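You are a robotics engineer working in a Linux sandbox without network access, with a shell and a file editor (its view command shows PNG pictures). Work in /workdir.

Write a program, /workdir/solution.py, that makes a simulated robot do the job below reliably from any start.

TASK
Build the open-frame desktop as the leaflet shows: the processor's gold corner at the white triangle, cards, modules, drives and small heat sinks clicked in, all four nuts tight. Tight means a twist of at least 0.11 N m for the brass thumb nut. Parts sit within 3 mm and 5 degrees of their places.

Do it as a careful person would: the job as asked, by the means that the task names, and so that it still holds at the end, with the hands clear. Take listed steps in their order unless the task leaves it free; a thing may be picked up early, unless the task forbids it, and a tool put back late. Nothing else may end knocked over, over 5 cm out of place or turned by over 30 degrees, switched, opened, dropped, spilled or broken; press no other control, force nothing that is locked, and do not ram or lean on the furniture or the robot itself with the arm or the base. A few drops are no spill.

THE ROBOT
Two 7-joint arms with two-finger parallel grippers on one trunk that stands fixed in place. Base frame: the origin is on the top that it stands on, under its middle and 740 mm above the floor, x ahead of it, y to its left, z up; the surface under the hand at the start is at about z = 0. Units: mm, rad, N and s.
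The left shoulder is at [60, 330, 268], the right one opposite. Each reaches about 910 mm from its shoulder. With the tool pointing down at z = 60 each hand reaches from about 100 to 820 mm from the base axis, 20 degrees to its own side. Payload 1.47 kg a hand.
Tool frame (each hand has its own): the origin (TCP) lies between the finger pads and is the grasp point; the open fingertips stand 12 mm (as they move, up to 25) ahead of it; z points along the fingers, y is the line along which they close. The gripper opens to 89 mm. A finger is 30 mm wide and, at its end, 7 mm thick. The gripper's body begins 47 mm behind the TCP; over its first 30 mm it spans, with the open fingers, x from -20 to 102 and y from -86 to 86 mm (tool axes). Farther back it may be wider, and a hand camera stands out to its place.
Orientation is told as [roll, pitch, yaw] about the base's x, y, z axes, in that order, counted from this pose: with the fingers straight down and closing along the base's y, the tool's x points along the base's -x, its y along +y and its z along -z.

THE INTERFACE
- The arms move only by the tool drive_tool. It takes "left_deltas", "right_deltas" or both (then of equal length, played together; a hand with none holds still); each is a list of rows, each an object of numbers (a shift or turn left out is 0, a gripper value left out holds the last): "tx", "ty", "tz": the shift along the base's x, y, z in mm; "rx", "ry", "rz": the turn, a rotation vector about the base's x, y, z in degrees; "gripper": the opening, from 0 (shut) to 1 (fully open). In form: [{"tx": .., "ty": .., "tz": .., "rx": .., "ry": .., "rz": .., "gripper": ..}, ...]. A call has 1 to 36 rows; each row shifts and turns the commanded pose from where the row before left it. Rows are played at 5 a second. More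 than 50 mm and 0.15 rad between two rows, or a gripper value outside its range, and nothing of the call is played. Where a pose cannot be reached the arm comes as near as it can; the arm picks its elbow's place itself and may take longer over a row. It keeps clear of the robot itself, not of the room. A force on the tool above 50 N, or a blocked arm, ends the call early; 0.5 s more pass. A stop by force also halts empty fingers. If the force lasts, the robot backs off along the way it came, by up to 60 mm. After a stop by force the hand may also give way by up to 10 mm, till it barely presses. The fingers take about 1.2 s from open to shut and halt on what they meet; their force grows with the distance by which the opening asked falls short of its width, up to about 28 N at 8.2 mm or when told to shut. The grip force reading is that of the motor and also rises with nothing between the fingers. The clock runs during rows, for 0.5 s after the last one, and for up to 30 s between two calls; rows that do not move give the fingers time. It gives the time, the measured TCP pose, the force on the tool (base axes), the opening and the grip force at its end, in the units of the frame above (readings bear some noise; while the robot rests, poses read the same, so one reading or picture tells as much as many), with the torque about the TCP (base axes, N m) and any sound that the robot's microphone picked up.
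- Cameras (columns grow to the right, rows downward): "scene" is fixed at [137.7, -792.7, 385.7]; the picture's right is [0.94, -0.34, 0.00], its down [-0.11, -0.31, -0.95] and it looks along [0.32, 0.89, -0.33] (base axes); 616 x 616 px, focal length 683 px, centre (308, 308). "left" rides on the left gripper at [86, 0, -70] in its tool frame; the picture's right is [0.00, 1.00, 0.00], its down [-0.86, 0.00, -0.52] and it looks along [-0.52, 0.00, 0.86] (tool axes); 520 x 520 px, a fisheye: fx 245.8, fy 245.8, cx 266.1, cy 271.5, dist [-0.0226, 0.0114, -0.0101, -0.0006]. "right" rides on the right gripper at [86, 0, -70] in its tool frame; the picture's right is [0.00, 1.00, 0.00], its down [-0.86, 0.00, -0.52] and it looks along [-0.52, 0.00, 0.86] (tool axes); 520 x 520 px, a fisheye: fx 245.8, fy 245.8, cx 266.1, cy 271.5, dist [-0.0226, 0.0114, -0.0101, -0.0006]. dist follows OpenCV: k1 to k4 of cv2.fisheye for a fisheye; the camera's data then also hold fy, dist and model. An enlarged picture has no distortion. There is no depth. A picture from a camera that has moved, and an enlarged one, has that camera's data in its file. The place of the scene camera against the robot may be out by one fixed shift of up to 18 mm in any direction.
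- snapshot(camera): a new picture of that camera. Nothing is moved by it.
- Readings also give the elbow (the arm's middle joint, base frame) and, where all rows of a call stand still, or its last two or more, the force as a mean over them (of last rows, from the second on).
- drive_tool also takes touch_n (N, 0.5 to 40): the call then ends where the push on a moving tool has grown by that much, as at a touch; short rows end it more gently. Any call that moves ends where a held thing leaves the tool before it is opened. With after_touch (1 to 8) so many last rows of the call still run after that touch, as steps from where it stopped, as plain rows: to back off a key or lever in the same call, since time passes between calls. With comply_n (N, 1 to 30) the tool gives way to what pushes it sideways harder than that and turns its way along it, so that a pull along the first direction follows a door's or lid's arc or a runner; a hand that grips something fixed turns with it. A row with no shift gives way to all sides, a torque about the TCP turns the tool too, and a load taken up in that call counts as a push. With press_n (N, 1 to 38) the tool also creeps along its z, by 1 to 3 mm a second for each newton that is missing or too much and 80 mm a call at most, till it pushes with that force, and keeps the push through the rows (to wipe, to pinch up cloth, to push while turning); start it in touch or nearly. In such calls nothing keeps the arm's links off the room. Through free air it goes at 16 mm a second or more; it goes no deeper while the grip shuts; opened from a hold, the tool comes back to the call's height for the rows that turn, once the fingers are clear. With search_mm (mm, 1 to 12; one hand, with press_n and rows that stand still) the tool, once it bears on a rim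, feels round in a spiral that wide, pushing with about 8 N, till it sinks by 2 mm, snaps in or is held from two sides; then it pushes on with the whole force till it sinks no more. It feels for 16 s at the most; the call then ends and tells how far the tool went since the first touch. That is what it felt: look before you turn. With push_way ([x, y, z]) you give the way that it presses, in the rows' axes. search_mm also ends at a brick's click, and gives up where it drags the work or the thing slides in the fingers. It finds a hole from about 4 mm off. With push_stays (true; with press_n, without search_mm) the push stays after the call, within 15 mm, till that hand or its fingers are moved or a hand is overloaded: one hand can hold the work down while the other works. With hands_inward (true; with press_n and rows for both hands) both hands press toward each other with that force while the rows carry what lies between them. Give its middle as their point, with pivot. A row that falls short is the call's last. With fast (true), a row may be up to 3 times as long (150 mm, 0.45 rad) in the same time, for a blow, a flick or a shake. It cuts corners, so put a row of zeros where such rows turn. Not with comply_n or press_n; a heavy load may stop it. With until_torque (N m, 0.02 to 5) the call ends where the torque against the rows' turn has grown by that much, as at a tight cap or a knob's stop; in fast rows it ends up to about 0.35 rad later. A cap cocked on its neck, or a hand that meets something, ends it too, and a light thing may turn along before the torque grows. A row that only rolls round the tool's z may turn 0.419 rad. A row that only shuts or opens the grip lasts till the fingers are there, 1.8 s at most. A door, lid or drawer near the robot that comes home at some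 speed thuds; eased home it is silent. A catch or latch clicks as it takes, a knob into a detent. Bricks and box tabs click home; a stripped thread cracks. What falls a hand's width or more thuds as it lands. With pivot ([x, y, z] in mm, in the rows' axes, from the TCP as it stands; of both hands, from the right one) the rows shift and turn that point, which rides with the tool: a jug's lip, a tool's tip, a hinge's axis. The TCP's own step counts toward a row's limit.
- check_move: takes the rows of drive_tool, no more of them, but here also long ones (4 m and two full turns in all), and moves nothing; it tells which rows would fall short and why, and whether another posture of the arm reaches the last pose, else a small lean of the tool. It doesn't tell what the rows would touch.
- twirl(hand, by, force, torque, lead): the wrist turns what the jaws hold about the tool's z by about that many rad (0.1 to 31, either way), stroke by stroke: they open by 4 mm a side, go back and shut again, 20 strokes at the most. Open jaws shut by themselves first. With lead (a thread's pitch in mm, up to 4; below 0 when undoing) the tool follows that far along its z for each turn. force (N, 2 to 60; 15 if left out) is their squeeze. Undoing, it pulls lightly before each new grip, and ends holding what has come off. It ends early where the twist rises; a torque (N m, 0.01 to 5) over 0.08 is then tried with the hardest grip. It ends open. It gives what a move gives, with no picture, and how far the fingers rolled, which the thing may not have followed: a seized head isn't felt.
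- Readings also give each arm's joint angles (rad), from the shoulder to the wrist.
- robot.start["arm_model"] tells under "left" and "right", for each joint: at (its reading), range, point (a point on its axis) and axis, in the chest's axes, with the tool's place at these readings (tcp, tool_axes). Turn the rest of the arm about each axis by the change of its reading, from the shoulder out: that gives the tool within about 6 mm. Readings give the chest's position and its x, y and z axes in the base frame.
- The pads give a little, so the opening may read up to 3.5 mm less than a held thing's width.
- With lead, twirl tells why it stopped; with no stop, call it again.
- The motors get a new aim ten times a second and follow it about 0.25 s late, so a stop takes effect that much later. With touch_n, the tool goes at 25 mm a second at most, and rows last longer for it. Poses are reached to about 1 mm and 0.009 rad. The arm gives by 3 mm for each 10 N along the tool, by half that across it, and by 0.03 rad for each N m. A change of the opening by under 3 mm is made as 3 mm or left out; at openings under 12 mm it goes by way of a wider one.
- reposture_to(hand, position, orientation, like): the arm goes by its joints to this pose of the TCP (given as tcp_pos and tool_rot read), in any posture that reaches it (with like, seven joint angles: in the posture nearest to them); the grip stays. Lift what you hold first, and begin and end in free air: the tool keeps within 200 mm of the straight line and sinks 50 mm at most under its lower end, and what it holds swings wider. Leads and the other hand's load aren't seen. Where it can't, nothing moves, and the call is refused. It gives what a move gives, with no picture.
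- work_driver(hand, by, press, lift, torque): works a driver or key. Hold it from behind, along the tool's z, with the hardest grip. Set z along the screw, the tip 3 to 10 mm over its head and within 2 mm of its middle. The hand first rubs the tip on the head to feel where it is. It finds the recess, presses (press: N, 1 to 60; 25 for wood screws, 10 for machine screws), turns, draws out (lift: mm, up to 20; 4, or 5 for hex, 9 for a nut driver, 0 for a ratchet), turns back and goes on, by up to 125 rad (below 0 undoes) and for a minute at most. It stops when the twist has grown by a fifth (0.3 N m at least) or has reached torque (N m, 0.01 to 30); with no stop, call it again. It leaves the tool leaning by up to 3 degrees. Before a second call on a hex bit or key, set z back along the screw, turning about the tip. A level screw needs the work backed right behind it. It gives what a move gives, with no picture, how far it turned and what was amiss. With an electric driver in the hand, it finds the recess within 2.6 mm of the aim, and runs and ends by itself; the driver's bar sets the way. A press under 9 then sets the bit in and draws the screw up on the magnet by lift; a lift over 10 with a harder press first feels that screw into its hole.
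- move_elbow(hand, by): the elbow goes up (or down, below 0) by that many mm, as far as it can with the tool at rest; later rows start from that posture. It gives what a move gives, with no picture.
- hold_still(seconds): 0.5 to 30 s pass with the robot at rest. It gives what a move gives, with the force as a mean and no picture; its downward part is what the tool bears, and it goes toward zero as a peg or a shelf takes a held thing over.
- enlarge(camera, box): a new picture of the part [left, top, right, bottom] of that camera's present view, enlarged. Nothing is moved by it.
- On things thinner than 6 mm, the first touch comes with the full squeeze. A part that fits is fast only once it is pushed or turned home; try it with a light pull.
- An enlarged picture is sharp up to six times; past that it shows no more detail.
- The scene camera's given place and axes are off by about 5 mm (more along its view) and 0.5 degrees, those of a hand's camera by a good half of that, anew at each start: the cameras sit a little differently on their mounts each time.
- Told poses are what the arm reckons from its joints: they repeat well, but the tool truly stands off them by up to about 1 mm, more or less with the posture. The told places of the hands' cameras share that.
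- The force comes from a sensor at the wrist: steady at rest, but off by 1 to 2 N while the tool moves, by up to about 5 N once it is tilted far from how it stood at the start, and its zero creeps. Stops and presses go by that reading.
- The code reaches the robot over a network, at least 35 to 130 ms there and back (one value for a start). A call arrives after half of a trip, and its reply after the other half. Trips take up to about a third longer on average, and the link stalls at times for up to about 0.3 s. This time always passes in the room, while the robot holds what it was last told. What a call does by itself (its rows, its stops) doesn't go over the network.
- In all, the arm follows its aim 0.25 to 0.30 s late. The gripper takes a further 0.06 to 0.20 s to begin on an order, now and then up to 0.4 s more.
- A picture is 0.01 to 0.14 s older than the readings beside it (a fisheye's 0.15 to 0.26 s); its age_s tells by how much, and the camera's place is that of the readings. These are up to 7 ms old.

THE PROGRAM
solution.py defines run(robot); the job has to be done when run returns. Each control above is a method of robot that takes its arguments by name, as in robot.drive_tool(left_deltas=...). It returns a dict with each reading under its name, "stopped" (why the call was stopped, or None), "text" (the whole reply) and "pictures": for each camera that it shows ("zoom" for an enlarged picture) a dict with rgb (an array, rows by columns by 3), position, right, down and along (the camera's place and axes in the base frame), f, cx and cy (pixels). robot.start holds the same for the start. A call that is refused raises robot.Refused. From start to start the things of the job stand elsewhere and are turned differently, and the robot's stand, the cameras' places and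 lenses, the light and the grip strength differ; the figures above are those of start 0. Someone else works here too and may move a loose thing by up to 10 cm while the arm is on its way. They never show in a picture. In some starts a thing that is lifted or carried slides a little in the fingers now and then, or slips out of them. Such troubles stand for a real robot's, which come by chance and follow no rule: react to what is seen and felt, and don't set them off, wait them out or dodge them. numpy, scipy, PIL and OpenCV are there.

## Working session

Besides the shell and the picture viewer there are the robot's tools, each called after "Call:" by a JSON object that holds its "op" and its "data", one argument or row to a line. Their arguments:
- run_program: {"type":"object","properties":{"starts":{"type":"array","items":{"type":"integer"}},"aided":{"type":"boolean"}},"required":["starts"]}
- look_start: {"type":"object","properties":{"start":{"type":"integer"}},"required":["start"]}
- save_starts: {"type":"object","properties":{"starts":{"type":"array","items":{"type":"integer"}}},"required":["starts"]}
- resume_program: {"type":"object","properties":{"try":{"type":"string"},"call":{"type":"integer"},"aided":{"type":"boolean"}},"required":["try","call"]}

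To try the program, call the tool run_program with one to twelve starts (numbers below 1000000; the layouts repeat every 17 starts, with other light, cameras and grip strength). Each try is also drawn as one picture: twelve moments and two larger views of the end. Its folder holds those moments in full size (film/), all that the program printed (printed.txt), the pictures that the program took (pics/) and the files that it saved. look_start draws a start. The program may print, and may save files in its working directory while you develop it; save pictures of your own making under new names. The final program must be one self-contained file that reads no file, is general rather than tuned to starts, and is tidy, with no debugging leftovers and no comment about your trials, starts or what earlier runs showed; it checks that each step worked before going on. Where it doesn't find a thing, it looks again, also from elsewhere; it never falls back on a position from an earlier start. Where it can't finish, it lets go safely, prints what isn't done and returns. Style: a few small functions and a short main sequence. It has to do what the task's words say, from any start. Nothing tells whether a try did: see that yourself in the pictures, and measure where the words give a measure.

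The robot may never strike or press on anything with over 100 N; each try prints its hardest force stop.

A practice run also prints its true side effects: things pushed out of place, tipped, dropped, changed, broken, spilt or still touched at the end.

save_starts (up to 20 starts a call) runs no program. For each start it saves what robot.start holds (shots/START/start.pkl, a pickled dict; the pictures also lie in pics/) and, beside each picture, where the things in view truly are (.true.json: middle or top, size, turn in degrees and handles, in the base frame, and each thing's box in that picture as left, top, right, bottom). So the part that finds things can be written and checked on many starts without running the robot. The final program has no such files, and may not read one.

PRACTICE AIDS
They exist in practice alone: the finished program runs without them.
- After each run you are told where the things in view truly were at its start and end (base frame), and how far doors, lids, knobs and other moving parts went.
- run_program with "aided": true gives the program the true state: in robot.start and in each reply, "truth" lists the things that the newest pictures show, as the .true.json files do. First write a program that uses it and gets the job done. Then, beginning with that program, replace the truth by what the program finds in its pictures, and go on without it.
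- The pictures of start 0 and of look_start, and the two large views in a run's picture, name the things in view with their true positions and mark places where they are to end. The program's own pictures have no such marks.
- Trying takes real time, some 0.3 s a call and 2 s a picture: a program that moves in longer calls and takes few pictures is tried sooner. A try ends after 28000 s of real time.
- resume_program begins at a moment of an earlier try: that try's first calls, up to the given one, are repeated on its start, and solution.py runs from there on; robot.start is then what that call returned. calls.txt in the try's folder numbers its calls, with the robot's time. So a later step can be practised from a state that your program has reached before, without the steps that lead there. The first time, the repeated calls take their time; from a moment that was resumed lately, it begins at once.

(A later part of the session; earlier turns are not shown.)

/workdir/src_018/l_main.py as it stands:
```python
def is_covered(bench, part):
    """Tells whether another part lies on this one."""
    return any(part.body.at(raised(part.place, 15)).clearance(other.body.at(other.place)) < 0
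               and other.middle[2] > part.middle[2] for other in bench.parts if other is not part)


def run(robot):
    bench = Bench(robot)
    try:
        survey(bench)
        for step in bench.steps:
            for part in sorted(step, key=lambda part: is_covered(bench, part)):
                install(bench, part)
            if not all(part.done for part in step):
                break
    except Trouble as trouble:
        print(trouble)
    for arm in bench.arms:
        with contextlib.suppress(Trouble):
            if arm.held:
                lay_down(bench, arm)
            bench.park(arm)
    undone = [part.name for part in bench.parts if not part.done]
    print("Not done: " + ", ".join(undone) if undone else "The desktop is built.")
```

```bash
cd /workdir && cat src/h_bench.py src/i_find.py src/j_plan.py
```

```text
# ---------------------------------------------------------------- the bench

class Bench:
    """The two arms, the room and the things in it."""

    def __init__(self, robot):
        self.arms = left, right = Arm(robot, "left"), Arm(robot, "right")
        left.other, right.other = right, left
        self.frame, self.leaflet = Thing("frame", FRAME, FRAME_BODY), Thing("leaflet", LEAFLET, LEAFLET_BODY)
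        self.racks = (Rack("parts rack", PARTS_RACK, [(drive(colour), holder) for colour, holder in DRIVE_HOLDERS.items()]),
                      Rack("card rack", CARD_RACK, [(MEMORY, holder) for holder in MEMORY_HOLDERS.values()]))
        self.steps = leaflet_steps(*self.racks)
        self.parts = [part for step in self.steps for part in step]
        self.first_views = []
        self.set_walls(680, table_edge([left.first_view], 1, 420) - 8)
        self.unknown = Boxes.of([(150, 900, -900, 900, 0, 115), (500, 900, -300, 500, 0, 270), (-200, 150, -900, 900, 0, 60)])

    def set_walls(self, back, left):
        self.back, self.left = back, left
        self.room = Boxes.of(TRUNK + [(-400, 1000, -900, 900, -200, 0), (back, 1000, -900, 900, 0, 1200),
                                      (-400, 1000, left, 1000, 0, 1200), (-400, 130, left - 25, left, 260, 1200)])
        self.walls = Shape([box("grey", back, 1200, -1200, 1200, -1, 800), box("grey", -1200, 1200, left, 1200, -1, 800),
                            box("grey", -1200, -40, -1200, 1200, -1, 0), rod("grey", 0, 0, 52, 0, 150)]
                           + [rod("white", *arm.foot[:2], 66, 0, 150) for arm in self.arms]), np.eye(4)

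    def found(self, *without):
        things = self.frame, self.leaflet, *self.racks, *self.parts
        return [thing for thing in things if thing.local is not None and thing not in without]

    def sights(self, *without):
        return [thing.sight for thing in self.found(*without)]

    def bodies(self, *without):
        return sum((thing.body.at(thing.place) for thing in self.found(*without)), self.room)

    def scene(self, arm, *without, parked=False):
        """All that the arm must keep clear of, with the other arm where it is or parked."""
        return self.bodies(arm.held, *without) + self.unknown + arm.other.boxes(PARKED if parked else arm.other.joints)

    def park(self, arm):
        arm.travel(PARKED, self.scene(arm))

    def go(self, arm, joints):
        """Takes an arm to a posture, with the other one out of the way."""
        self.park(arm.other)
        arm.travel(joints, self.scene(arm))

    def look(self, points, distance, unlike=(), heading=None, arms=None):
        """A view of the points, by the nearest arm that can get one, with an empty hand if possible."""
        target = points.mean(0)
        for arm in arms or sorted(self.arms, key=lambda arm: (bool(arm.held), np.linalg.norm(arm.foot - target))):
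            with contextlib.suppress(Trouble):
                self.go(arm, arm.viewpoint(target, distance, self.scene(arm, parked=True), unlike, heading))
                return arm.look_at(points)
        raise Trouble(f"no camera gets a view of {np.round(target)}")

    def look_again(self, view):
        arm, joints, points = view.station
        self.go(arm, joints)
        if arm.gap < OPEN - 3:
            arm.open_to(OPEN)
        return arm.look_at(points)
# ---------------------------------------------------------------- finding things

WHOLE_TABLE = np.array([330, 110]), 600
SURE = 0.24  # the quality of a fit from which on a thing counts as seen


def sweep(bench):
    """Views of the whole table."""
    views = []
    for y, x in itertools.product(np.linspace(bench.left - 110, -330, 5), (130, 320, 510)):
        with contextlib.suppress(Trouble):
            views.append(bench.look(ring((x, y, 0), 175), 400))
    return views


def follow(bench, thing, views):
    """Takes note of where the frame or a rack now stands."""
    def fitted(guess, spread):
        return fit(thing.shape, guess, showing(views, thing.middle), np.array(spread), bench.sights(thing), finest=0.35)

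    thing.put(refit(fitted, thing.place, [1.5, 1.5, 0.2, 0.002, 0.002, 0.008], [20, 20, 0.2, 0.002, 0.002, 0.12])[0])


def resweep(bench, part):
    """The first views of the whole table once more, marked with where the part may have come to."""
    views = []
    for old in bench.first_views:
        with contextlib.suppress(Trouble):
            view = bench.look_again(old)
            explained = view.covered([(other.shape, place) for other in bench.parts if other.done for place in (other.place, other.first_place)])
            view.novelty = np.maximum(view.changes_since(old) * (1 - 0.7 * explained), view.covered([(part.shape, part.first_place)]))
            views.append(view)
    if not views:
        raise Trouble("the cameras cannot get over the table")
    for thing in (bench.frame, *bench.racks):
        follow(bench, thing, views)
    return views


def views_round(bench, thing, count):
    """Close views of a thing, each from another side."""
    views = []
    for _ in range(count):
        views.append(bench.look(thing.outline(14), max(260, 190 + thing.shape.radius), views))
    return views


def find_leaflet(bench, views):
    """Tries the leaflet all along the back of the table. Gives the share of its white rim that then shows against the blue."""
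    def rim(outward):
        ends = [(0, side * (212 + outward), height) for side in (1, -1) for height in np.linspace(8, 120, 10)]
        return placed(LEAFLET_SLOPE, np.array(ends + [(0, y, -outward) for y in np.linspace(-200, 200, 16)]))

    def evidence(view, places):
        inner, outer = (view.colours(view.pixels(placed(places, rim(outward)))) for outward in (-3, 5))
        bluer = np.clip((tones(outer) - tones(inner)) @ [-5, 5, 0], 0, 1)
        return view.shows(placed(places, rim(5))) * bluer * (likeness(outer, 0) * likeness(inner, WHITE)) ** 0.1

    spots, finds = np.array(list(itertools.product(range(380, 700, 4), range(-200, 500, 5), [0]))), []
    for yaw in np.arange(-6, 7, 2) * DEG:
        places = pose(spots, yaw * Z)
        shares = np.max([evidence(view, places) for view in views], 0).mean(1)
        finds.append((places[shares.argmax()], shares.max()))
    place, share = best_of(finds)
    bench.leaflet.put(place)
    return share


def search(bench, thing, views, around, radius, marked=()):
    """The most likely place of a thing near around, and its quality."""
    if isinstance(thing, Rack):
        known, middle = bench.sights(thing, *bench.parts) + [bench.walls], thing.stock.middle
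        return best_of(fit(thing.stocked, place @ pose(middle, turn * Z) @ pose(-middle), showing(views, placed(place, middle)),
                           np.array([3, 3, 0.3, 0.003, 0.003, 0.04]), known, finest=0.35) for turn in (0, np.pi)
                       for place, _ in Hunt(thing.stock, views, around, radius + 60, known).finds([UPRIGHT], floors=(8, 8))[:3])
    if not isinstance(thing, Part):
        known, spin = ([bench.frame.sight], 0.25) if thing is bench.leaflet else ([], np.pi)
        return best_of(Hunt(thing.shape, views, around, radius, known).finds([UPRIGHT], spin=spin)[0] for _ in range(2))
    if thing.strayed:
        return search_strayed(bench, thing, views, around, radius, marked)
    return search_part(bench, thing, views, around, radius)


def search_part(bench, part, views, around, radius):
    """Tries the places where a part should be, and then the ways in which it may stand or lie near around."""
    solid, finds = bench.bodies(part, *bench.parts), []
    hunt = Hunt(part.shape, views, around, radius, bench.sights(part, *bench.racks) + [bench.walls], [rack.sight for rack in bench.racks],
                credit=lambda places: np.clip(1.8 + part.body.at(places).clearance(solid, 0) / 5, 0.2, 1))

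    def tried(place, spread):
        return fit(part.shape, place, showing(views, placed(place, part.shape.middle)), np.array(spread), hunt.others)

    if part.local is not None and radius < 50:
        finds.append(tried(part.place, [2, 2, 1, 0.03, 0.03, 0.04]))
    if part.home and np.linalg.norm(part.holder[:2, 3] - around[:2]) < 1.5 * radius:
        finds.append(refit(tried, part.holder, [1.2, 1.2, 0.4, 0.005, 0.005, 0.01], [1.2, 1.2, 0.4, 0.08, 0.08, 0.02]))
        if finds[-1][1] > SURE:
            return finds[-1]
    on_rack = part.home is not None
    finds.append(hunt.finds([UPRIGHT], [0.15 * on_rack], (0, 9 * on_rack), np.pi if on_rack else np.pi / len(part.seats))[0])
    finds += [hunt.finds([rest], [0.3 * on_rack], (0, 9 * on_rack))[0] for rest in part.lying]
    return best_of(finds)


def search_strayed(bench, part, views, around, radius, marked=()):
    """Looks for a part that has fallen, in any position and on top of anything, where the marked views allow it."""
    def credit(places):
        letdowns = sum(np.linalg.norm((placed(places, part.shape.middle) - tried)[..., :2], axis=-1) < 20 for tried in part.tried)
        fresh = np.clip(freshness(part.shape, places, marked) / 0.5, 0.15, 1) if marked else 1
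        return fresh * 0.65 ** (letdowns * (radius > 50))

    def favoured(place, spread):
        place, quality = hunt.fitted(place, spread)
        return place, 1.15 * quality

    under = bench.sights(part)
    relief = relief_of(under, around, radius + 2 * part.shape.radius)
    hunt = Hunt(part.shape, views, around, radius, [bench.walls], under, relief, credit)
    finds = hunt.finds(part.rests, (0.3, 1.6), (-min(part.shape.radius / 3, 20), 6))
    if part.local is not None:
        finds.append(hunt.fitted(part.place, [5, 5, 5, 0.1, 0.1, 0.1]))
    for place, height in [(raised(bench.frame.place @ part.seat, 2), 2)] + ([(part.holder, 0.4)] if part.home else []):
        if np.linalg.norm(placed(place, part.shape.middle)[:2] - around[:2]) < 1.5 * radius:
            finds.append(favoured(place, [1, 1, height, 0.02, 0.02, 0.01]))
    best = best_of(finds)[0]
    finds += [hunt.fitted(best @ turn, [2, 2, 2, 0.04, 0.04, 0.04]) for turn in part.lookalikes]
    return best_of(finds + [favoured(settled(part.shape, best_of(finds)[0], relief), [1.5, 1.5, 0.4, 0.015, 0.015, 0.04])])


def locate(bench, thing):
    """Finds a thing from close by: where it was last seen, else anywhere on the table, or where that has changed."""
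    best = (thing.place, 0.0), []
    for attempt, where in enumerate(("changed", "changed", "anywhere") if thing.strayed else ("there", "there", "anywhere", "changed")):
        with contextlib.suppress(Trouble):
            marked = resweep(bench, thing) if where == "changed" and isinstance(thing, Part) else []
            thing.strayed |= bool(marked)
            if where != "there":
                thing.put(search(bench, thing, marked or sweep(bench), *WHOLE_TABLE, marked)[0])
            views = views_round(bench, thing, 2 + thing.strayed)
            best = max(best, (search(bench, thing, views, thing.middle, 22, marked), views), key=lambda found: found[0][1])
        (place, quality), views = best
        if quality > SURE - 0.025 * attempt:
            thing.put(place)
            thing.first_place = thing.first_place if thing.strayed else place
            return views
    thing.put(place)
    raise Trouble(f"the {thing.name} was not found")


def calibrate(bench, arm):
    """Finds how the arm's camera sits on its mount, from views of the frame with the hand turned four ways."""
    frame = bench.frame
    middle = placed(frame.place, np.array([-45.0, 0, BOARD]))
    bearing = np.arctan2(*(middle - arm.foot)[1::-1])
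    views = []
    for heading in (50, 135, 225, 310):
        with contextlib.suppress(Trouble):
            views.append(bench.look(ring(middle, 135), 280, heading=bearing + heading * DEG, arms=[arm]))
    if len(views) < 2:
        return 0.0
    place, quality = fit(frame.shape, frame.place, views, np.array([5, 5, 0.5, 0.002, 0.002, 0.02]),
                         mount_spread=np.array([3, 3, 3, 0.005, 0.005, 0.005]))
    if quality > 0.2:
        frame.put(place)
    else:
        arm.mount[:] = np.eye(4)
    return quality


def find_parts(bench, views):
    """Finds the parts, big ones first. Doubtful ones are looked for again among the rest."""
    doubtful = {part: (None, -1) for part in sorted(bench.parts, key=lambda part: -part.shape.radius)}
    for needed in (0.32, 0.3, 0.25, -1):
        for part in list(doubtful):
            found = (search_strayed if needed < 0 else search_part)(bench, part, views, *WHOLE_TABLE)
            doubtful[part] = best_of([doubtful[part], found])
            if doubtful[part][1] > needed:
                part.first_place = doubtful.pop(part)[0]
                part.put(part.first_place)


def survey(bench):
    """Calibrates the cameras, and finds the walls and every thing."""
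    views = [arm.first_view for arm in bench.arms]
    bench.frame.put(search(bench, bench.frame, views, np.array([330, 130]), 200)[0])
    for arm in bench.arms:
        if calibrate(bench, arm) < 0.2:
            locate(bench, bench.frame)
            calibrate(bench, arm)
    leaflet = search(bench, bench.leaflet, views, np.array([620, 100]), 200)
    bench.leaflet.put(leaflet[0])
    bench.unknown = bench.unknown[[0, 2]]
    bench.first_views = sweep(bench)
    views = list(bench.first_views)
    bench.leaflet.put(best_of([leaflet, search(bench, bench.leaflet, views, bench.leaflet.middle, 120)])[0])
    bench.set_walls(table_edge(views, 0, bench.leaflet.place[0, 3] + 120), table_edge(views, 1, bench.left - 40) + 6)
    for rack in bench.racks:
        rack.put(search(bench, rack, views, *WHOLE_TABLE)[0])
        views += locate(bench, rack)
    find_parts(bench, views)
    bench.unknown = Boxes.of([(195, 400, -40, 200, 0, 60)]).at(bench.racks[0].place)
# ---------------------------------------------------------------- choosing grips

APPROACH = 65.0  # how far short of a grip the hand stops to look
LIFT = 60.0
HOVER = 40.0  # how far above its seat's mouth a part stops
HANDOVER = 3.0  # the cost of passing a part to the other hand


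def kinds_of(tools, costs):
    """The usable grips from the cheapest on, the cheapest one of each way of turning the hand, and each grip's way."""
    order = np.argsort(costs)[:np.isfinite(costs).sum()]
    _, firsts, kinds = np.unique(tools[order, :3, :3].round(2) + 0, axis=0, return_index=True, return_inverse=True)
    return order, order[firsts], kinds.ravel()


def usable(bench, arm, part, grips, place, stops_of, most_lean):
    """The cost of each grip with the part at a place, infinite where the arm cannot use it, and the postures to arrive in."""
    scene, tools = bench.scene(arm, part, parked=True), place @ grips.tools
    lean = np.arccos(np.clip(-tools[:, 2, 2], -1, 1))
    upright, gaps, joints = (lean < most_lean) & np.isfinite(grips.costs), np.zeros(len(tools)), np.zeros((len(tools), 7))
    gaps[upright] = grips[upright].clearance(place, scene)
    costs = np.where(gaps > 0.8, grips.costs + 1.5 / np.maximum(gaps, 0.8) + 3 * (lean / most_lean) ** 1.5, np.inf)
    order, firsts, kinds = kinds_of(tools, costs)
    if len(order):
        postures, found = arm.postures(stops_of(tools[firsts]), hand_boxes(30), scene, 5)
        costs[order] += np.where(found, strain(postures) + part.mishaps[arm] / 2, np.inf)[kinds]
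        joints[order] = postures[kinds]
    return Grips(grips.tools, grips.widths, costs), joints


def at_pick(bench, arm, part, grips):
    return usable(bench, arm, part, grips, part.place, lambda tools: [backed(tools, APPROACH), tools, raised(tools, LIFT)], 80 * DEG)


def at_seat(bench, arm, part, grips):
    """The cost of setting the part in with each grip, the best of its seats for that, and the postures to arrive in."""
    def stops(tools):
        return [raised(tools, part.depth + HOVER), tools, backed(tools, APPROACH)]

    options = [usable(bench, arm, part, grips, bench.frame.place @ seat, stops, 50 * DEG) for seat in part.seats]
    costs, joints = np.array([option.costs for option, _ in options]), np.array([joints for _, joints in options])
    costs += np.linalg.norm(placed(inv(part.seat) @ part.seats[:, None] @ grips.tools, 15 * Z)[..., :2], axis=-1) / 30
    best = costs.argmin(0)
    return costs.min(0), part.seats[best], joints[best, np.arange(len(best))]


def handed_on(part, grips):
    """The part's grips with the cost of taking it over from one of the given grips, and from which."""
    firsts = kinds_of(grips.tools, grips.costs)[1]
    givers = firsts[np.argsort(grips.costs[firsts] + RNG.random(len(firsts)))[:30]]
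    costs = np.full((len(givers), len(part.grips.costs)), np.inf)
    for row, giver in zip(costs, givers):
        apart = part.grips.tools[:, :3, 2] @ grips.tools[giver, :3, 2] < 0.3
        gaps = part.grips[apart].clearance(np.eye(4), hand_boxes(grips.widths[giver], SLACK).at(grips.tools[giver]))
        row[apart] = np.where(gaps > 2, grips.costs[giver] + HANDOVER + 4 / np.maximum(gaps, 2), np.inf)
    return Grips(part.grips.tools, part.grips.widths, part.grips.costs + costs.min(0)), givers[costs.argmin(0)]


def choose(bench, part, options):
    """From pairs of an arm and its possible grips: the best arm, and the grips by which the part goes from hand to hand."""
    best, least = None, np.inf
    stages = [(arm, [grips], []) for arm, grips in options]
    for first, layers, links in stages:
        if np.isfinite(layers[-1].costs).any():
            costs = at_seat(bench, first.other if len(links) % 2 else first, part, layers[-1])[0]
            if costs.min() < least:
                chain = [np.argmin(costs + 0.1 * RNG.random(len(costs)))]
                for link in links[::-1]:
                    chain.insert(0, link[chain[0]])
                best, least = (first, [layer[[k]] for layer, k in zip(layers, chain)]), costs.min()
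            if len(links) < 2 and layers[-1].costs.min() + HANDOVER + 2 < least:
                takers, link = handed_on(part, layers[-1])
                stages.append((first, layers + [takers], links + [link]))
    if best is None:
        raise Trouble(f"no grip gets the {part.name} into its place")
    return best


def meeting(bench, giver, part, grip):
    """Postures of both arms in which the giver shows the part, and the other hand stands ready for the grip."""
    taker, count = giver.other, 3000
    places = pose(RNG.uniform((220, -150, 130), (450, 200, 320), (count, 3)), Rotation.random(count, RNG).as_rotvec())
    gives, takes = places @ inv(part.local), places @ grip.tools[0]
    natural = sum(tools[:, :3, 2] @ unit(np.array([100, -arm.foot[1], -400])) for arm, tools in ((giver, gives), (taker, takes)))
    chosen = np.argsort(-natural)[:120]
    gives, takes, scene = gives[chosen], takes[chosen], bench.scene(giver, parked=True)
    give_joints, given = giver.postures([gives, backed(gives, APPROACH)], giver.hand(), scene, 20)
    take_joints, taken = taker.postures([backed(takes, APPROACH), takes], hand_boxes(grip.widths[0], SLACK),
                                        bench.scene(taker, part, parked=True), 20)
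    closed = taker.solve(takes, take_joints, rounds=8)[0]
    room = np.minimum(giver.boxes(give_joints).clearance(taker.link_boxes(closed)),
                      giver.link_boxes(give_joints).clearance(taker.boxes(closed)))
    costs = np.where(given & taken & (room > 15), strain(give_joints) + strain(take_joints) + places[chosen, 2, 3] / 200, np.inf)
    if np.isinf(costs.min()):
        raise Trouble(f"the hands cannot meet at the {part.name}")
    return give_joints[costs.argmin()], take_joints[costs.argmin()]
```

```bash
cd /workdir && cat src/k_work.py src/l_main.py
```

```text
# ---------------------------------------------------------------- handling parts

def measure(thing, view, spread, wide, others, axes=np.eye(4), stretch=0.0, rivals=()):
    """A thing's pose and quality of fit in one view."""
    def fitted(guess, leeway):
        return fit(thing.shape, guess, [view], np.array(leeway), others, axes, stretch=stretch)

    return refit(fitted, thing.place, spread, wide, rivals)


def take(bench, arm, part, grip, joints):
    """Closes the hand on a part that lies ready or that the other hand shows. Gives the force on the empty hand."""
    width, expected = grip.widths[0], part.place
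    arm.open_to(width + 2 * SLACK)
    try:
        arm.travel(joints, bench.scene(arm))
    except Trouble:
        part.shun(arm, grip)
        raise
    others = bench.sights(part) + [(hand_shape(round(arm.other.gap)), arm.other.place)]
    height, tilt = (1.5, 0.015) if arm.other.held or part.strayed else (0.4, 0.005)
    yaw = 0.005 if part.base in bench.racks else 0.03
    place, quality = measure(part, arm.look_at(part.outline(8)), [1.5, 1.5, height, tilt, tilt, yaw],
                             [4, 4, 2 * height, 0.04, 0.04, 3 * yaw], others, stretch=part.stretch)
    part.put(place, part.base)
    if quality < 0.1 or not part.is_near(expected, 7, 0.3):
        raise Trouble(f"the {part.name} is no longer where it was")

    def pinched(short):
        return part.body.at(place).clearance(between_fingers(width).at(backed(tool, short))) < 0

    tool = place @ grip.tools[0]
    near, idle = arm.slide(backed(tool, 45), speed=80), arm.force
    if not (near and arm.slide(tool if pinched(4.5) else backed(tool, -1.2), speed=20, touch_n=5)):
        arm.slide(backed(arm.place, 0.5))
    short = placed(inv(arm.place), tool[:3, 3])[2]
    if pinched(short + 1.5):
        arm.open_to(0)
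        if max(0.25, width - 4) < arm.gap < width + 4.5:
            arm.held, arm.held_gap, part.tried = part, arm.gap, []
            part.put(backed(arm.place, -short) @ inv(grip.tools[0]), arm)
            return idle
    part.shun(arm, grip)
    withdraw(arm, max(width, arm.gap - SLACK))
    raise Trouble(f"the fingers missed the {part.name}")


def withdraw(arm, width):
    """Opens the hand and takes it back."""
    arm.held = None
    arm.open_to(width + 2 * SLACK)
    arm.slide(backed(arm.place, APPROACH), speed=100)


def check_hold(bench, arm):
    """Measures how the part sits in the hand, where it may have slid or turned. Tells whether that is about as it was."""
    part, expected, closing = arm.held, arm.held.place, arm.place[:3, 1]
    if part.hidden_by(arm):
        return True
    pads, down = pose(placed(arm.place, (fingertip(arm.gap) - 8) * Z)), closing[2] * closing - Z
    slid = np.array([pads @ pose(way * down, turn * closing) @ inv(pads) @ expected
                     for way, turn in itertools.product((0, 6, 12, 18, 24), (-0.2, 0, 0.2))])
    rivals = [*slid[part.body.at(slid).clearance(between_fingers(arm.gap).at(arm.place)) < 0], *(expected @ turn for turn in part.lookalikes)]
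    view = arm.look_at(part.outline(8))
    place, quality = measure(part, view, [0.7, 0.3, 1.2, 0.008, 0.015, 0.008], [4, 0.4, 4, 0.012, 0.12, 0.012],
                             bench.sights(part), arm.place, part.stretch, rivals)
    if quality > 0.1:
        part.put(part.marked(place, view), arm)
    return part.is_near(expected, 6, 0.15)


def check_frame(bench, arm, seat):
    """Measures where the frame stands, by the camera that is to guide the hand. Tells whether it showed there clearly."""
    frame = bench.frame
    points = frame.shape.edges[0]
    view = arm.look_at(placed(frame.place, points[np.linalg.norm(points - seat[:3, 3], axis=1) < 75]), 115)
    place, quality = measure(frame, view, [1.2, 1.2, 0.6, 0.003, 0.003, 0.005], [4, 4, 0.6, 0.003, 0.003, 0.02], bench.sights(frame))
    frame.put(place)
    return quality > 0.16


def is_in_seat(bench, part):
    return any(part.is_near(raised(bench.frame.place @ seat, 2), 4, 0.3) for seat in part.seats)


def pick(bench, part):
    """Finds the part and lifts it. Tells whether it did, or else the part holds fast in its seat."""
    locate(bench, part)
    part.tried.append(part.middle)
    arm, (grip, *_) = choose(bench, part, [(arm, at_pick(bench, arm, part, part.grips)[0]) for arm in bench.arms])
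    usable_grip, joints = at_pick(bench, arm, part, grip)
    if np.isinf(usable_grip.costs[0]):
        raise Trouble(f"the {part.name} is out of reach")
    in_seat = is_in_seat(bench, part)
    on_rack = min(part.body.at(part.place).clearance(rack.body.at(rack.place)) for rack in bench.racks) < 2
    pull = 1.7 + part.shape.radius / 60 if on_rack else 4 if in_seat else 12
    bench.park(arm.other)
    idle, start = take(bench, arm, part, grip, joints[0])[2], arm.place
    if arm.slide(raised(start, 22), speed=25, touch_n=pull + 2.5 + max(0, arm.force[2] - idle)) and idle - arm.force[2] < pull:
        arm.slide(raised(start, LIFT), speed=80)
        return True
    arm.slide(start, speed=25, touch_n=10)
    part.put(part.place)
    part.shun(arm, grip)
    withdraw(arm, arm.gap)
    if not in_seat:
        raise Trouble(f"the {part.name} sticks")
    return False


def held_grip(arm):
    return Grips(inv(arm.held.local)[None], np.array([arm.gap + 1]), np.zeros(1))


def hand_over(bench, giver, grip):
    part = giver.held
    give_joints, take_joints = meeting(bench, giver, part, grip)
    bench.go(giver, give_joints)
    if check_hold(bench, giver):
        take(bench, giver.other, part, grip, take_joints)
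        withdraw(giver, giver.gap)


def regrip(bench, part):
    """Passes the part from hand to hand till it is held so that it can go in."""
    for _ in range(5):
        arm = part.base
        check_hold(bench, arm)
        _, (_, *onward) = choose(bench, part, [(arm, held_grip(arm))])
        if not onward:
            return
        hand_over(bench, arm, onward[0])
    raise Trouble(f"the {part.name} keeps changing hands")


def lay_down(bench, arm):
    """Puts what the hand holds on a free spot of the table."""
    hand, scene = arm.hand(), bench.scene(arm, parked=True)
    spots = pose(RNG.uniform((170, -350, 0), (480, 550, 0), (400, 3)))
    spots = spots[np.argsort(-Boxes.of([(-30, 30, -30, 30, 45, 50)]).at(spots).clearance(scene, 90).round())[:40]]
    reach = (hand.poses[:, 2, 3] + hand.extent()[:, 2]).max()
    tools = spots @ downward(reach * Z, RNG.uniform(-np.pi, np.pi, len(spots)))
    joints, found = arm.postures([raised(tools, 25), tools], hand, scene, 15)
    if not found.any():
        raise Trouble(f"there is no room to put the {arm.held.name} down")
    bench.go(arm, joints[found.argmax()])
    arm.lower(40)
    arm.lose()
    withdraw(arm, arm.gap + 20)


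# ---------------------------------------------------------------- setting parts in

def height_above(bench, part, seat):
    return part.middle[2] - placed(bench.frame.place @ seat, part.shape.middle)[2]


def offer(bench, arm, doubting=True):
    """Brings the held part just above its seat, and gives that seat."""
    part = arm.held
    costs, (seat,), (joints,) = at_seat(bench, arm, part, held_grip(arm))
    if np.isinf(costs[0]):
        raise Trouble(f"the {part.name} cannot be set in as it is held")
    bench.go(arm, joints)
    for height in (8, 3):
        if not check_hold(bench, arm):
            arm.slide(raised(arm.place, part.depth + HOVER - height_above(bench, part, seat)), speed=50)
            raise Trouble(f"the {part.name} has moved in the fingers")
        if not check_frame(bench, arm, seat) and doubting and height > 3:
            follow(bench, bench.frame, views_round(bench, bench.frame, 2))
            return offer(bench, arm, False)
        arm.slide(raised(bench.frame.place @ seat, part.depth + height) @ inv(part.local), speed=3 * height, touch_n=4)
    return seat


def feel_in(bench, arm, seat):
    """Lowers the held part into its seat. It feels for the mouth if it lands on the rim, and rocks if it jams there."""
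    part, clicks, mouth = arm.held, arm.clicks, raised(bench.frame.place @ seat, arm.held.depth)
    foot = np.r_[placed(mouth, part.shape.middle)[:2], bench.frame.place[2, 3] + part.seat[2, 3] + part.depth]
    for way in (None, 2.5, Z, arm.place[:3, 1], 4, Z):
        if np.ndim(way):
            arm.rock(foot, 1.6 * DEG * way)
        elif way:
            arm.feel_round(way)
        arm.lower(height_above(bench, part, seat) + 8)
        if arm.clicks > clicks or height_above(bench, part, seat) < part.entered:
            return
    if not part.hidden_by(arm):
        arm.slide(raised(arm.place, part.depth + HOVER - height_above(bench, part, seat)), speed=30)
        raise Trouble(f"the {part.name} does not go in")


def stand_over(bench, part, height, gap, cost_of):
    """Brings the nearest hand that can over the part's seat, fingers down. Gives it, and its pose with their tips at height."""
    tools = part.seat @ downward((height + fingertip(gap)) * Z, np.arange(0, 360, 15) * DEG)
    for arm in sorted(bench.arms, key=lambda arm: np.linalg.norm(arm.place[:3, 3] - part.middle)):
        scene, lowest = bench.scene(arm, part, parked=True), bench.frame.place @ tools
        joints, found = arm.postures([raised(lowest, 40), lowest], hand_boxes(gap), scene, 5)
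        costs = np.where(found & (hand_boxes(gap).at(lowest).clearance(scene) > 2), cost_of(arm, tools, joints), np.inf)
        if np.isfinite(costs.min()):
            arm.open_to(gap)
            bench.go(arm, joints[costs.argmin()])
            check_frame(bench, arm, part.seat)
            return arm, bench.frame.place @ tools[costs.argmin()]
    raise Trouble(f"no hand gets at the {part.name}")


def press_home(bench, part):
    """Presses on the part with shut fingertips that lie across it. Tells whether it clicked."""
    def cost_of(arm, tools, joints):
        crossing = np.abs(tools[:, 0, 0])
        return np.where(crossing > 0.6, np.abs(joints - arm.joints).max(1) - 3 * crossing, np.inf)

    arm, lowest = stand_over(bench, part, part.shape.high[2] - 3, 0, cost_of)
    clicks = arm.clicks
    if arm.slide(raised(lowest, 12), speed=40, touch_n=4) and not arm.lower(26):
        arm.slide(raised(lowest, 40), speed=60)
        return False
    arm.press(42)
    arm.slide(raised(lowest, 40), speed=60)
    return arm.clicks > clicks


def roll_home(bench, coin):
    """Rolls a coin cell that stands loose in its socket on by steps, and presses after each. Tells whether it clicked."""
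    def cost_of(arm, tools, joints):
        return np.where(np.abs(tools[:, 0, 1]) > 0.99, strain(joints), np.inf)

    arm, upright = stand_over(bench, coin, 13, 3 + 2 * SLACK, cost_of)
    before, after = (pose(coin.middle, way * 12 * DEG * upright[:3, 1]) @ pose(-coin.middle) @ upright for way in (-1, 1))
    clicks = arm.clicks
    arm.slide(raised(before, 15), speed=40)
    for _ in range(22):
        arm.slide(before, speed=20, touch_n=6)
        arm.open_to(0)
        if arm.clicks > clicks or not 2 < arm.gap < 5:
            break
        arm.slide(raised(after, 4), speed=25, touch_n=8)
        arm.lower(5)
        arm.press(30)
        arm.open_to(3 + 2 * SLACK)
    withdraw(arm, 3)
    return arm.clicks > clicks


def click_in(bench, part):
    """Makes a part click that stands in its seat. Tells whether it did."""
    return press_home(bench, part) or (roll_home if isinstance(part, Coin) else press_home)(bench, part)


def turn_nut(arm, nut, lowest, way):
    """Turns a nut by one stroke, in the middle of the wrist's range, where the elbow keeps still. Tells what stopped it."""
    height = max(0.5, 3.5 - nut.turned * nut.pitch / (2 * np.pi))
    if not arm.slide(raised(lowest, height) @ pose(turn=-way * nut.stroke / 2 * Z), speed=25, touch_n=5):
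        return "a touch"
    reply = arm.call("twirl", hand=arm.side, by=way * nut.stroke, lead=way * nut.pitch, torque=0.16)
    nut.turned += way * max(0.5, abs(reply.get("fingers rolled", 0)))
    return reply["stopped"] or ""


def screw_down(bench, nut):
    """Turns a nut down its stud, and tells whether it is tight. One that jams early is undone again."""
    arm, lowest = stand_over(bench, nut, 3.5, nut.width + 2 * SLACK, lambda arm, tools, joints: strain(joints) + np.abs(joints[:, 6]))
    stop = ""
    while nut.turned < 64 and (not stop or "too hard" in stop):
        stop = turn_nut(arm, nut, lowest, 1)
    jammed = "torque" in stop and nut.turned < 24
    while jammed and nut.turned > -3 and not turn_nut(arm, nut, lowest, -1):
        pass
    withdraw(arm, nut.width)
    return "torque" in stop and not jammed


def is_seated(bench, arm, part):
    """Tells whether the part shows at its place."""
    view, seat = arm.look_at(part.outline(8)), part.place
    place, quality = measure(part, view, [0.8, 0.8, 0.5, 0.008, 0.008, 0.01], [3, 3, 2, 0.08, 0.08, 0.06], bench.sights(part), stretch=part.stretch)
    part.put(part.marked(place, view))
    seated = quality > 0.15 and part.is_near(seat, 3, 4 * DEG)
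    part.put(seat, bench.frame)
    return seated


def set_in(bench, arm):
    """Sets the held part into its seat, makes it fast and lets go. Tells whether it is home."""
    part, clicks = arm.held, arm.clicks
    seat, width = offer(bench, arm), arm.gap
    feel_in(bench, arm, seat)
    if isinstance(part, Nut):
        arm.feel_round(2.5)
        part.turned = 0.0
    elif arm.clicks == clicks:
        arm.press(26 if part.clicks else 7)
    height, part.strayed = height_above(bench, part, seat), True
    part.put(bench.frame.place @ seat, bench.frame)
    withdraw(arm, width)
    if isinstance(part, Nut):
        return screw_down(bench, part)
    if part.clicks:
        return arm.clicks > clicks or click_in(bench, part)
    return height < 2.5 and is_seated(bench, arm, part)


def make_fast(bench, part):
    """Finishes a part that has caught in its seat by itself. Tells whether it is home."""
    part.put(part.place, bench.frame)
    if isinstance(part, Nut):
        return screw_down(bench, part)
    return part.clicks and (press_home(bench, part) or height_above(bench, part, part.seat) < 1.5)


def install(bench, part):
    """Gets a part into its place, taking it up again from wherever a failed attempt has left it."""
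    failures = 0
    for _ in range(9):
        try:
            if isinstance(part.base, Arm) or pick(bench, part):
                regrip(bench, part)
                part.done = set_in(bench, part.base)
            else:
                part.done = make_fast(bench, part)
            if part.done:
                return
            raise Trouble(f"the {part.name} is not home")
        except Trouble as trouble:
            print(f"{part.name}: {trouble}")
            failures = failures + 1 if isinstance(part.base, Arm) else 0
        if failures > 1:
            with contextlib.suppress(Trouble):
                lay_down(bench, part.base)
def is_blocked(bench, part):
    """Tells whether another part lies on this one, or no grip gets at it."""
    covered = any(part.body.at(raised(part.place, 15)).clearance(other.body.at(other.place)) < 0
                  and other.middle[2] > part.middle[2] for other in bench.parts if other is not part)
    return covered or all(np.isinf(at_pick(bench, arm, part, part.grips)[0].costs.min()) for arm in bench.arms)


def run(robot):
    bench = Bench(robot)
    try:
        survey(bench)
        for step in bench.steps:
            for part in sorted(step, key=lambda part: is_blocked(bench, part)):
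                install(bench, part)
            if not all(part.done for part in step):
                break
    except Trouble as trouble:
        print(trouble)
    for arm in bench.arms:
        with contextlib.suppress(Trouble):
            if arm.held:
                lay_down(bench, arm)
            bench.park(arm)
    undone = [part.name for part in bench.parts if not part.done]
    print("Not done: " + ", ".join(undone) if undone else "The desktop is built.")
```

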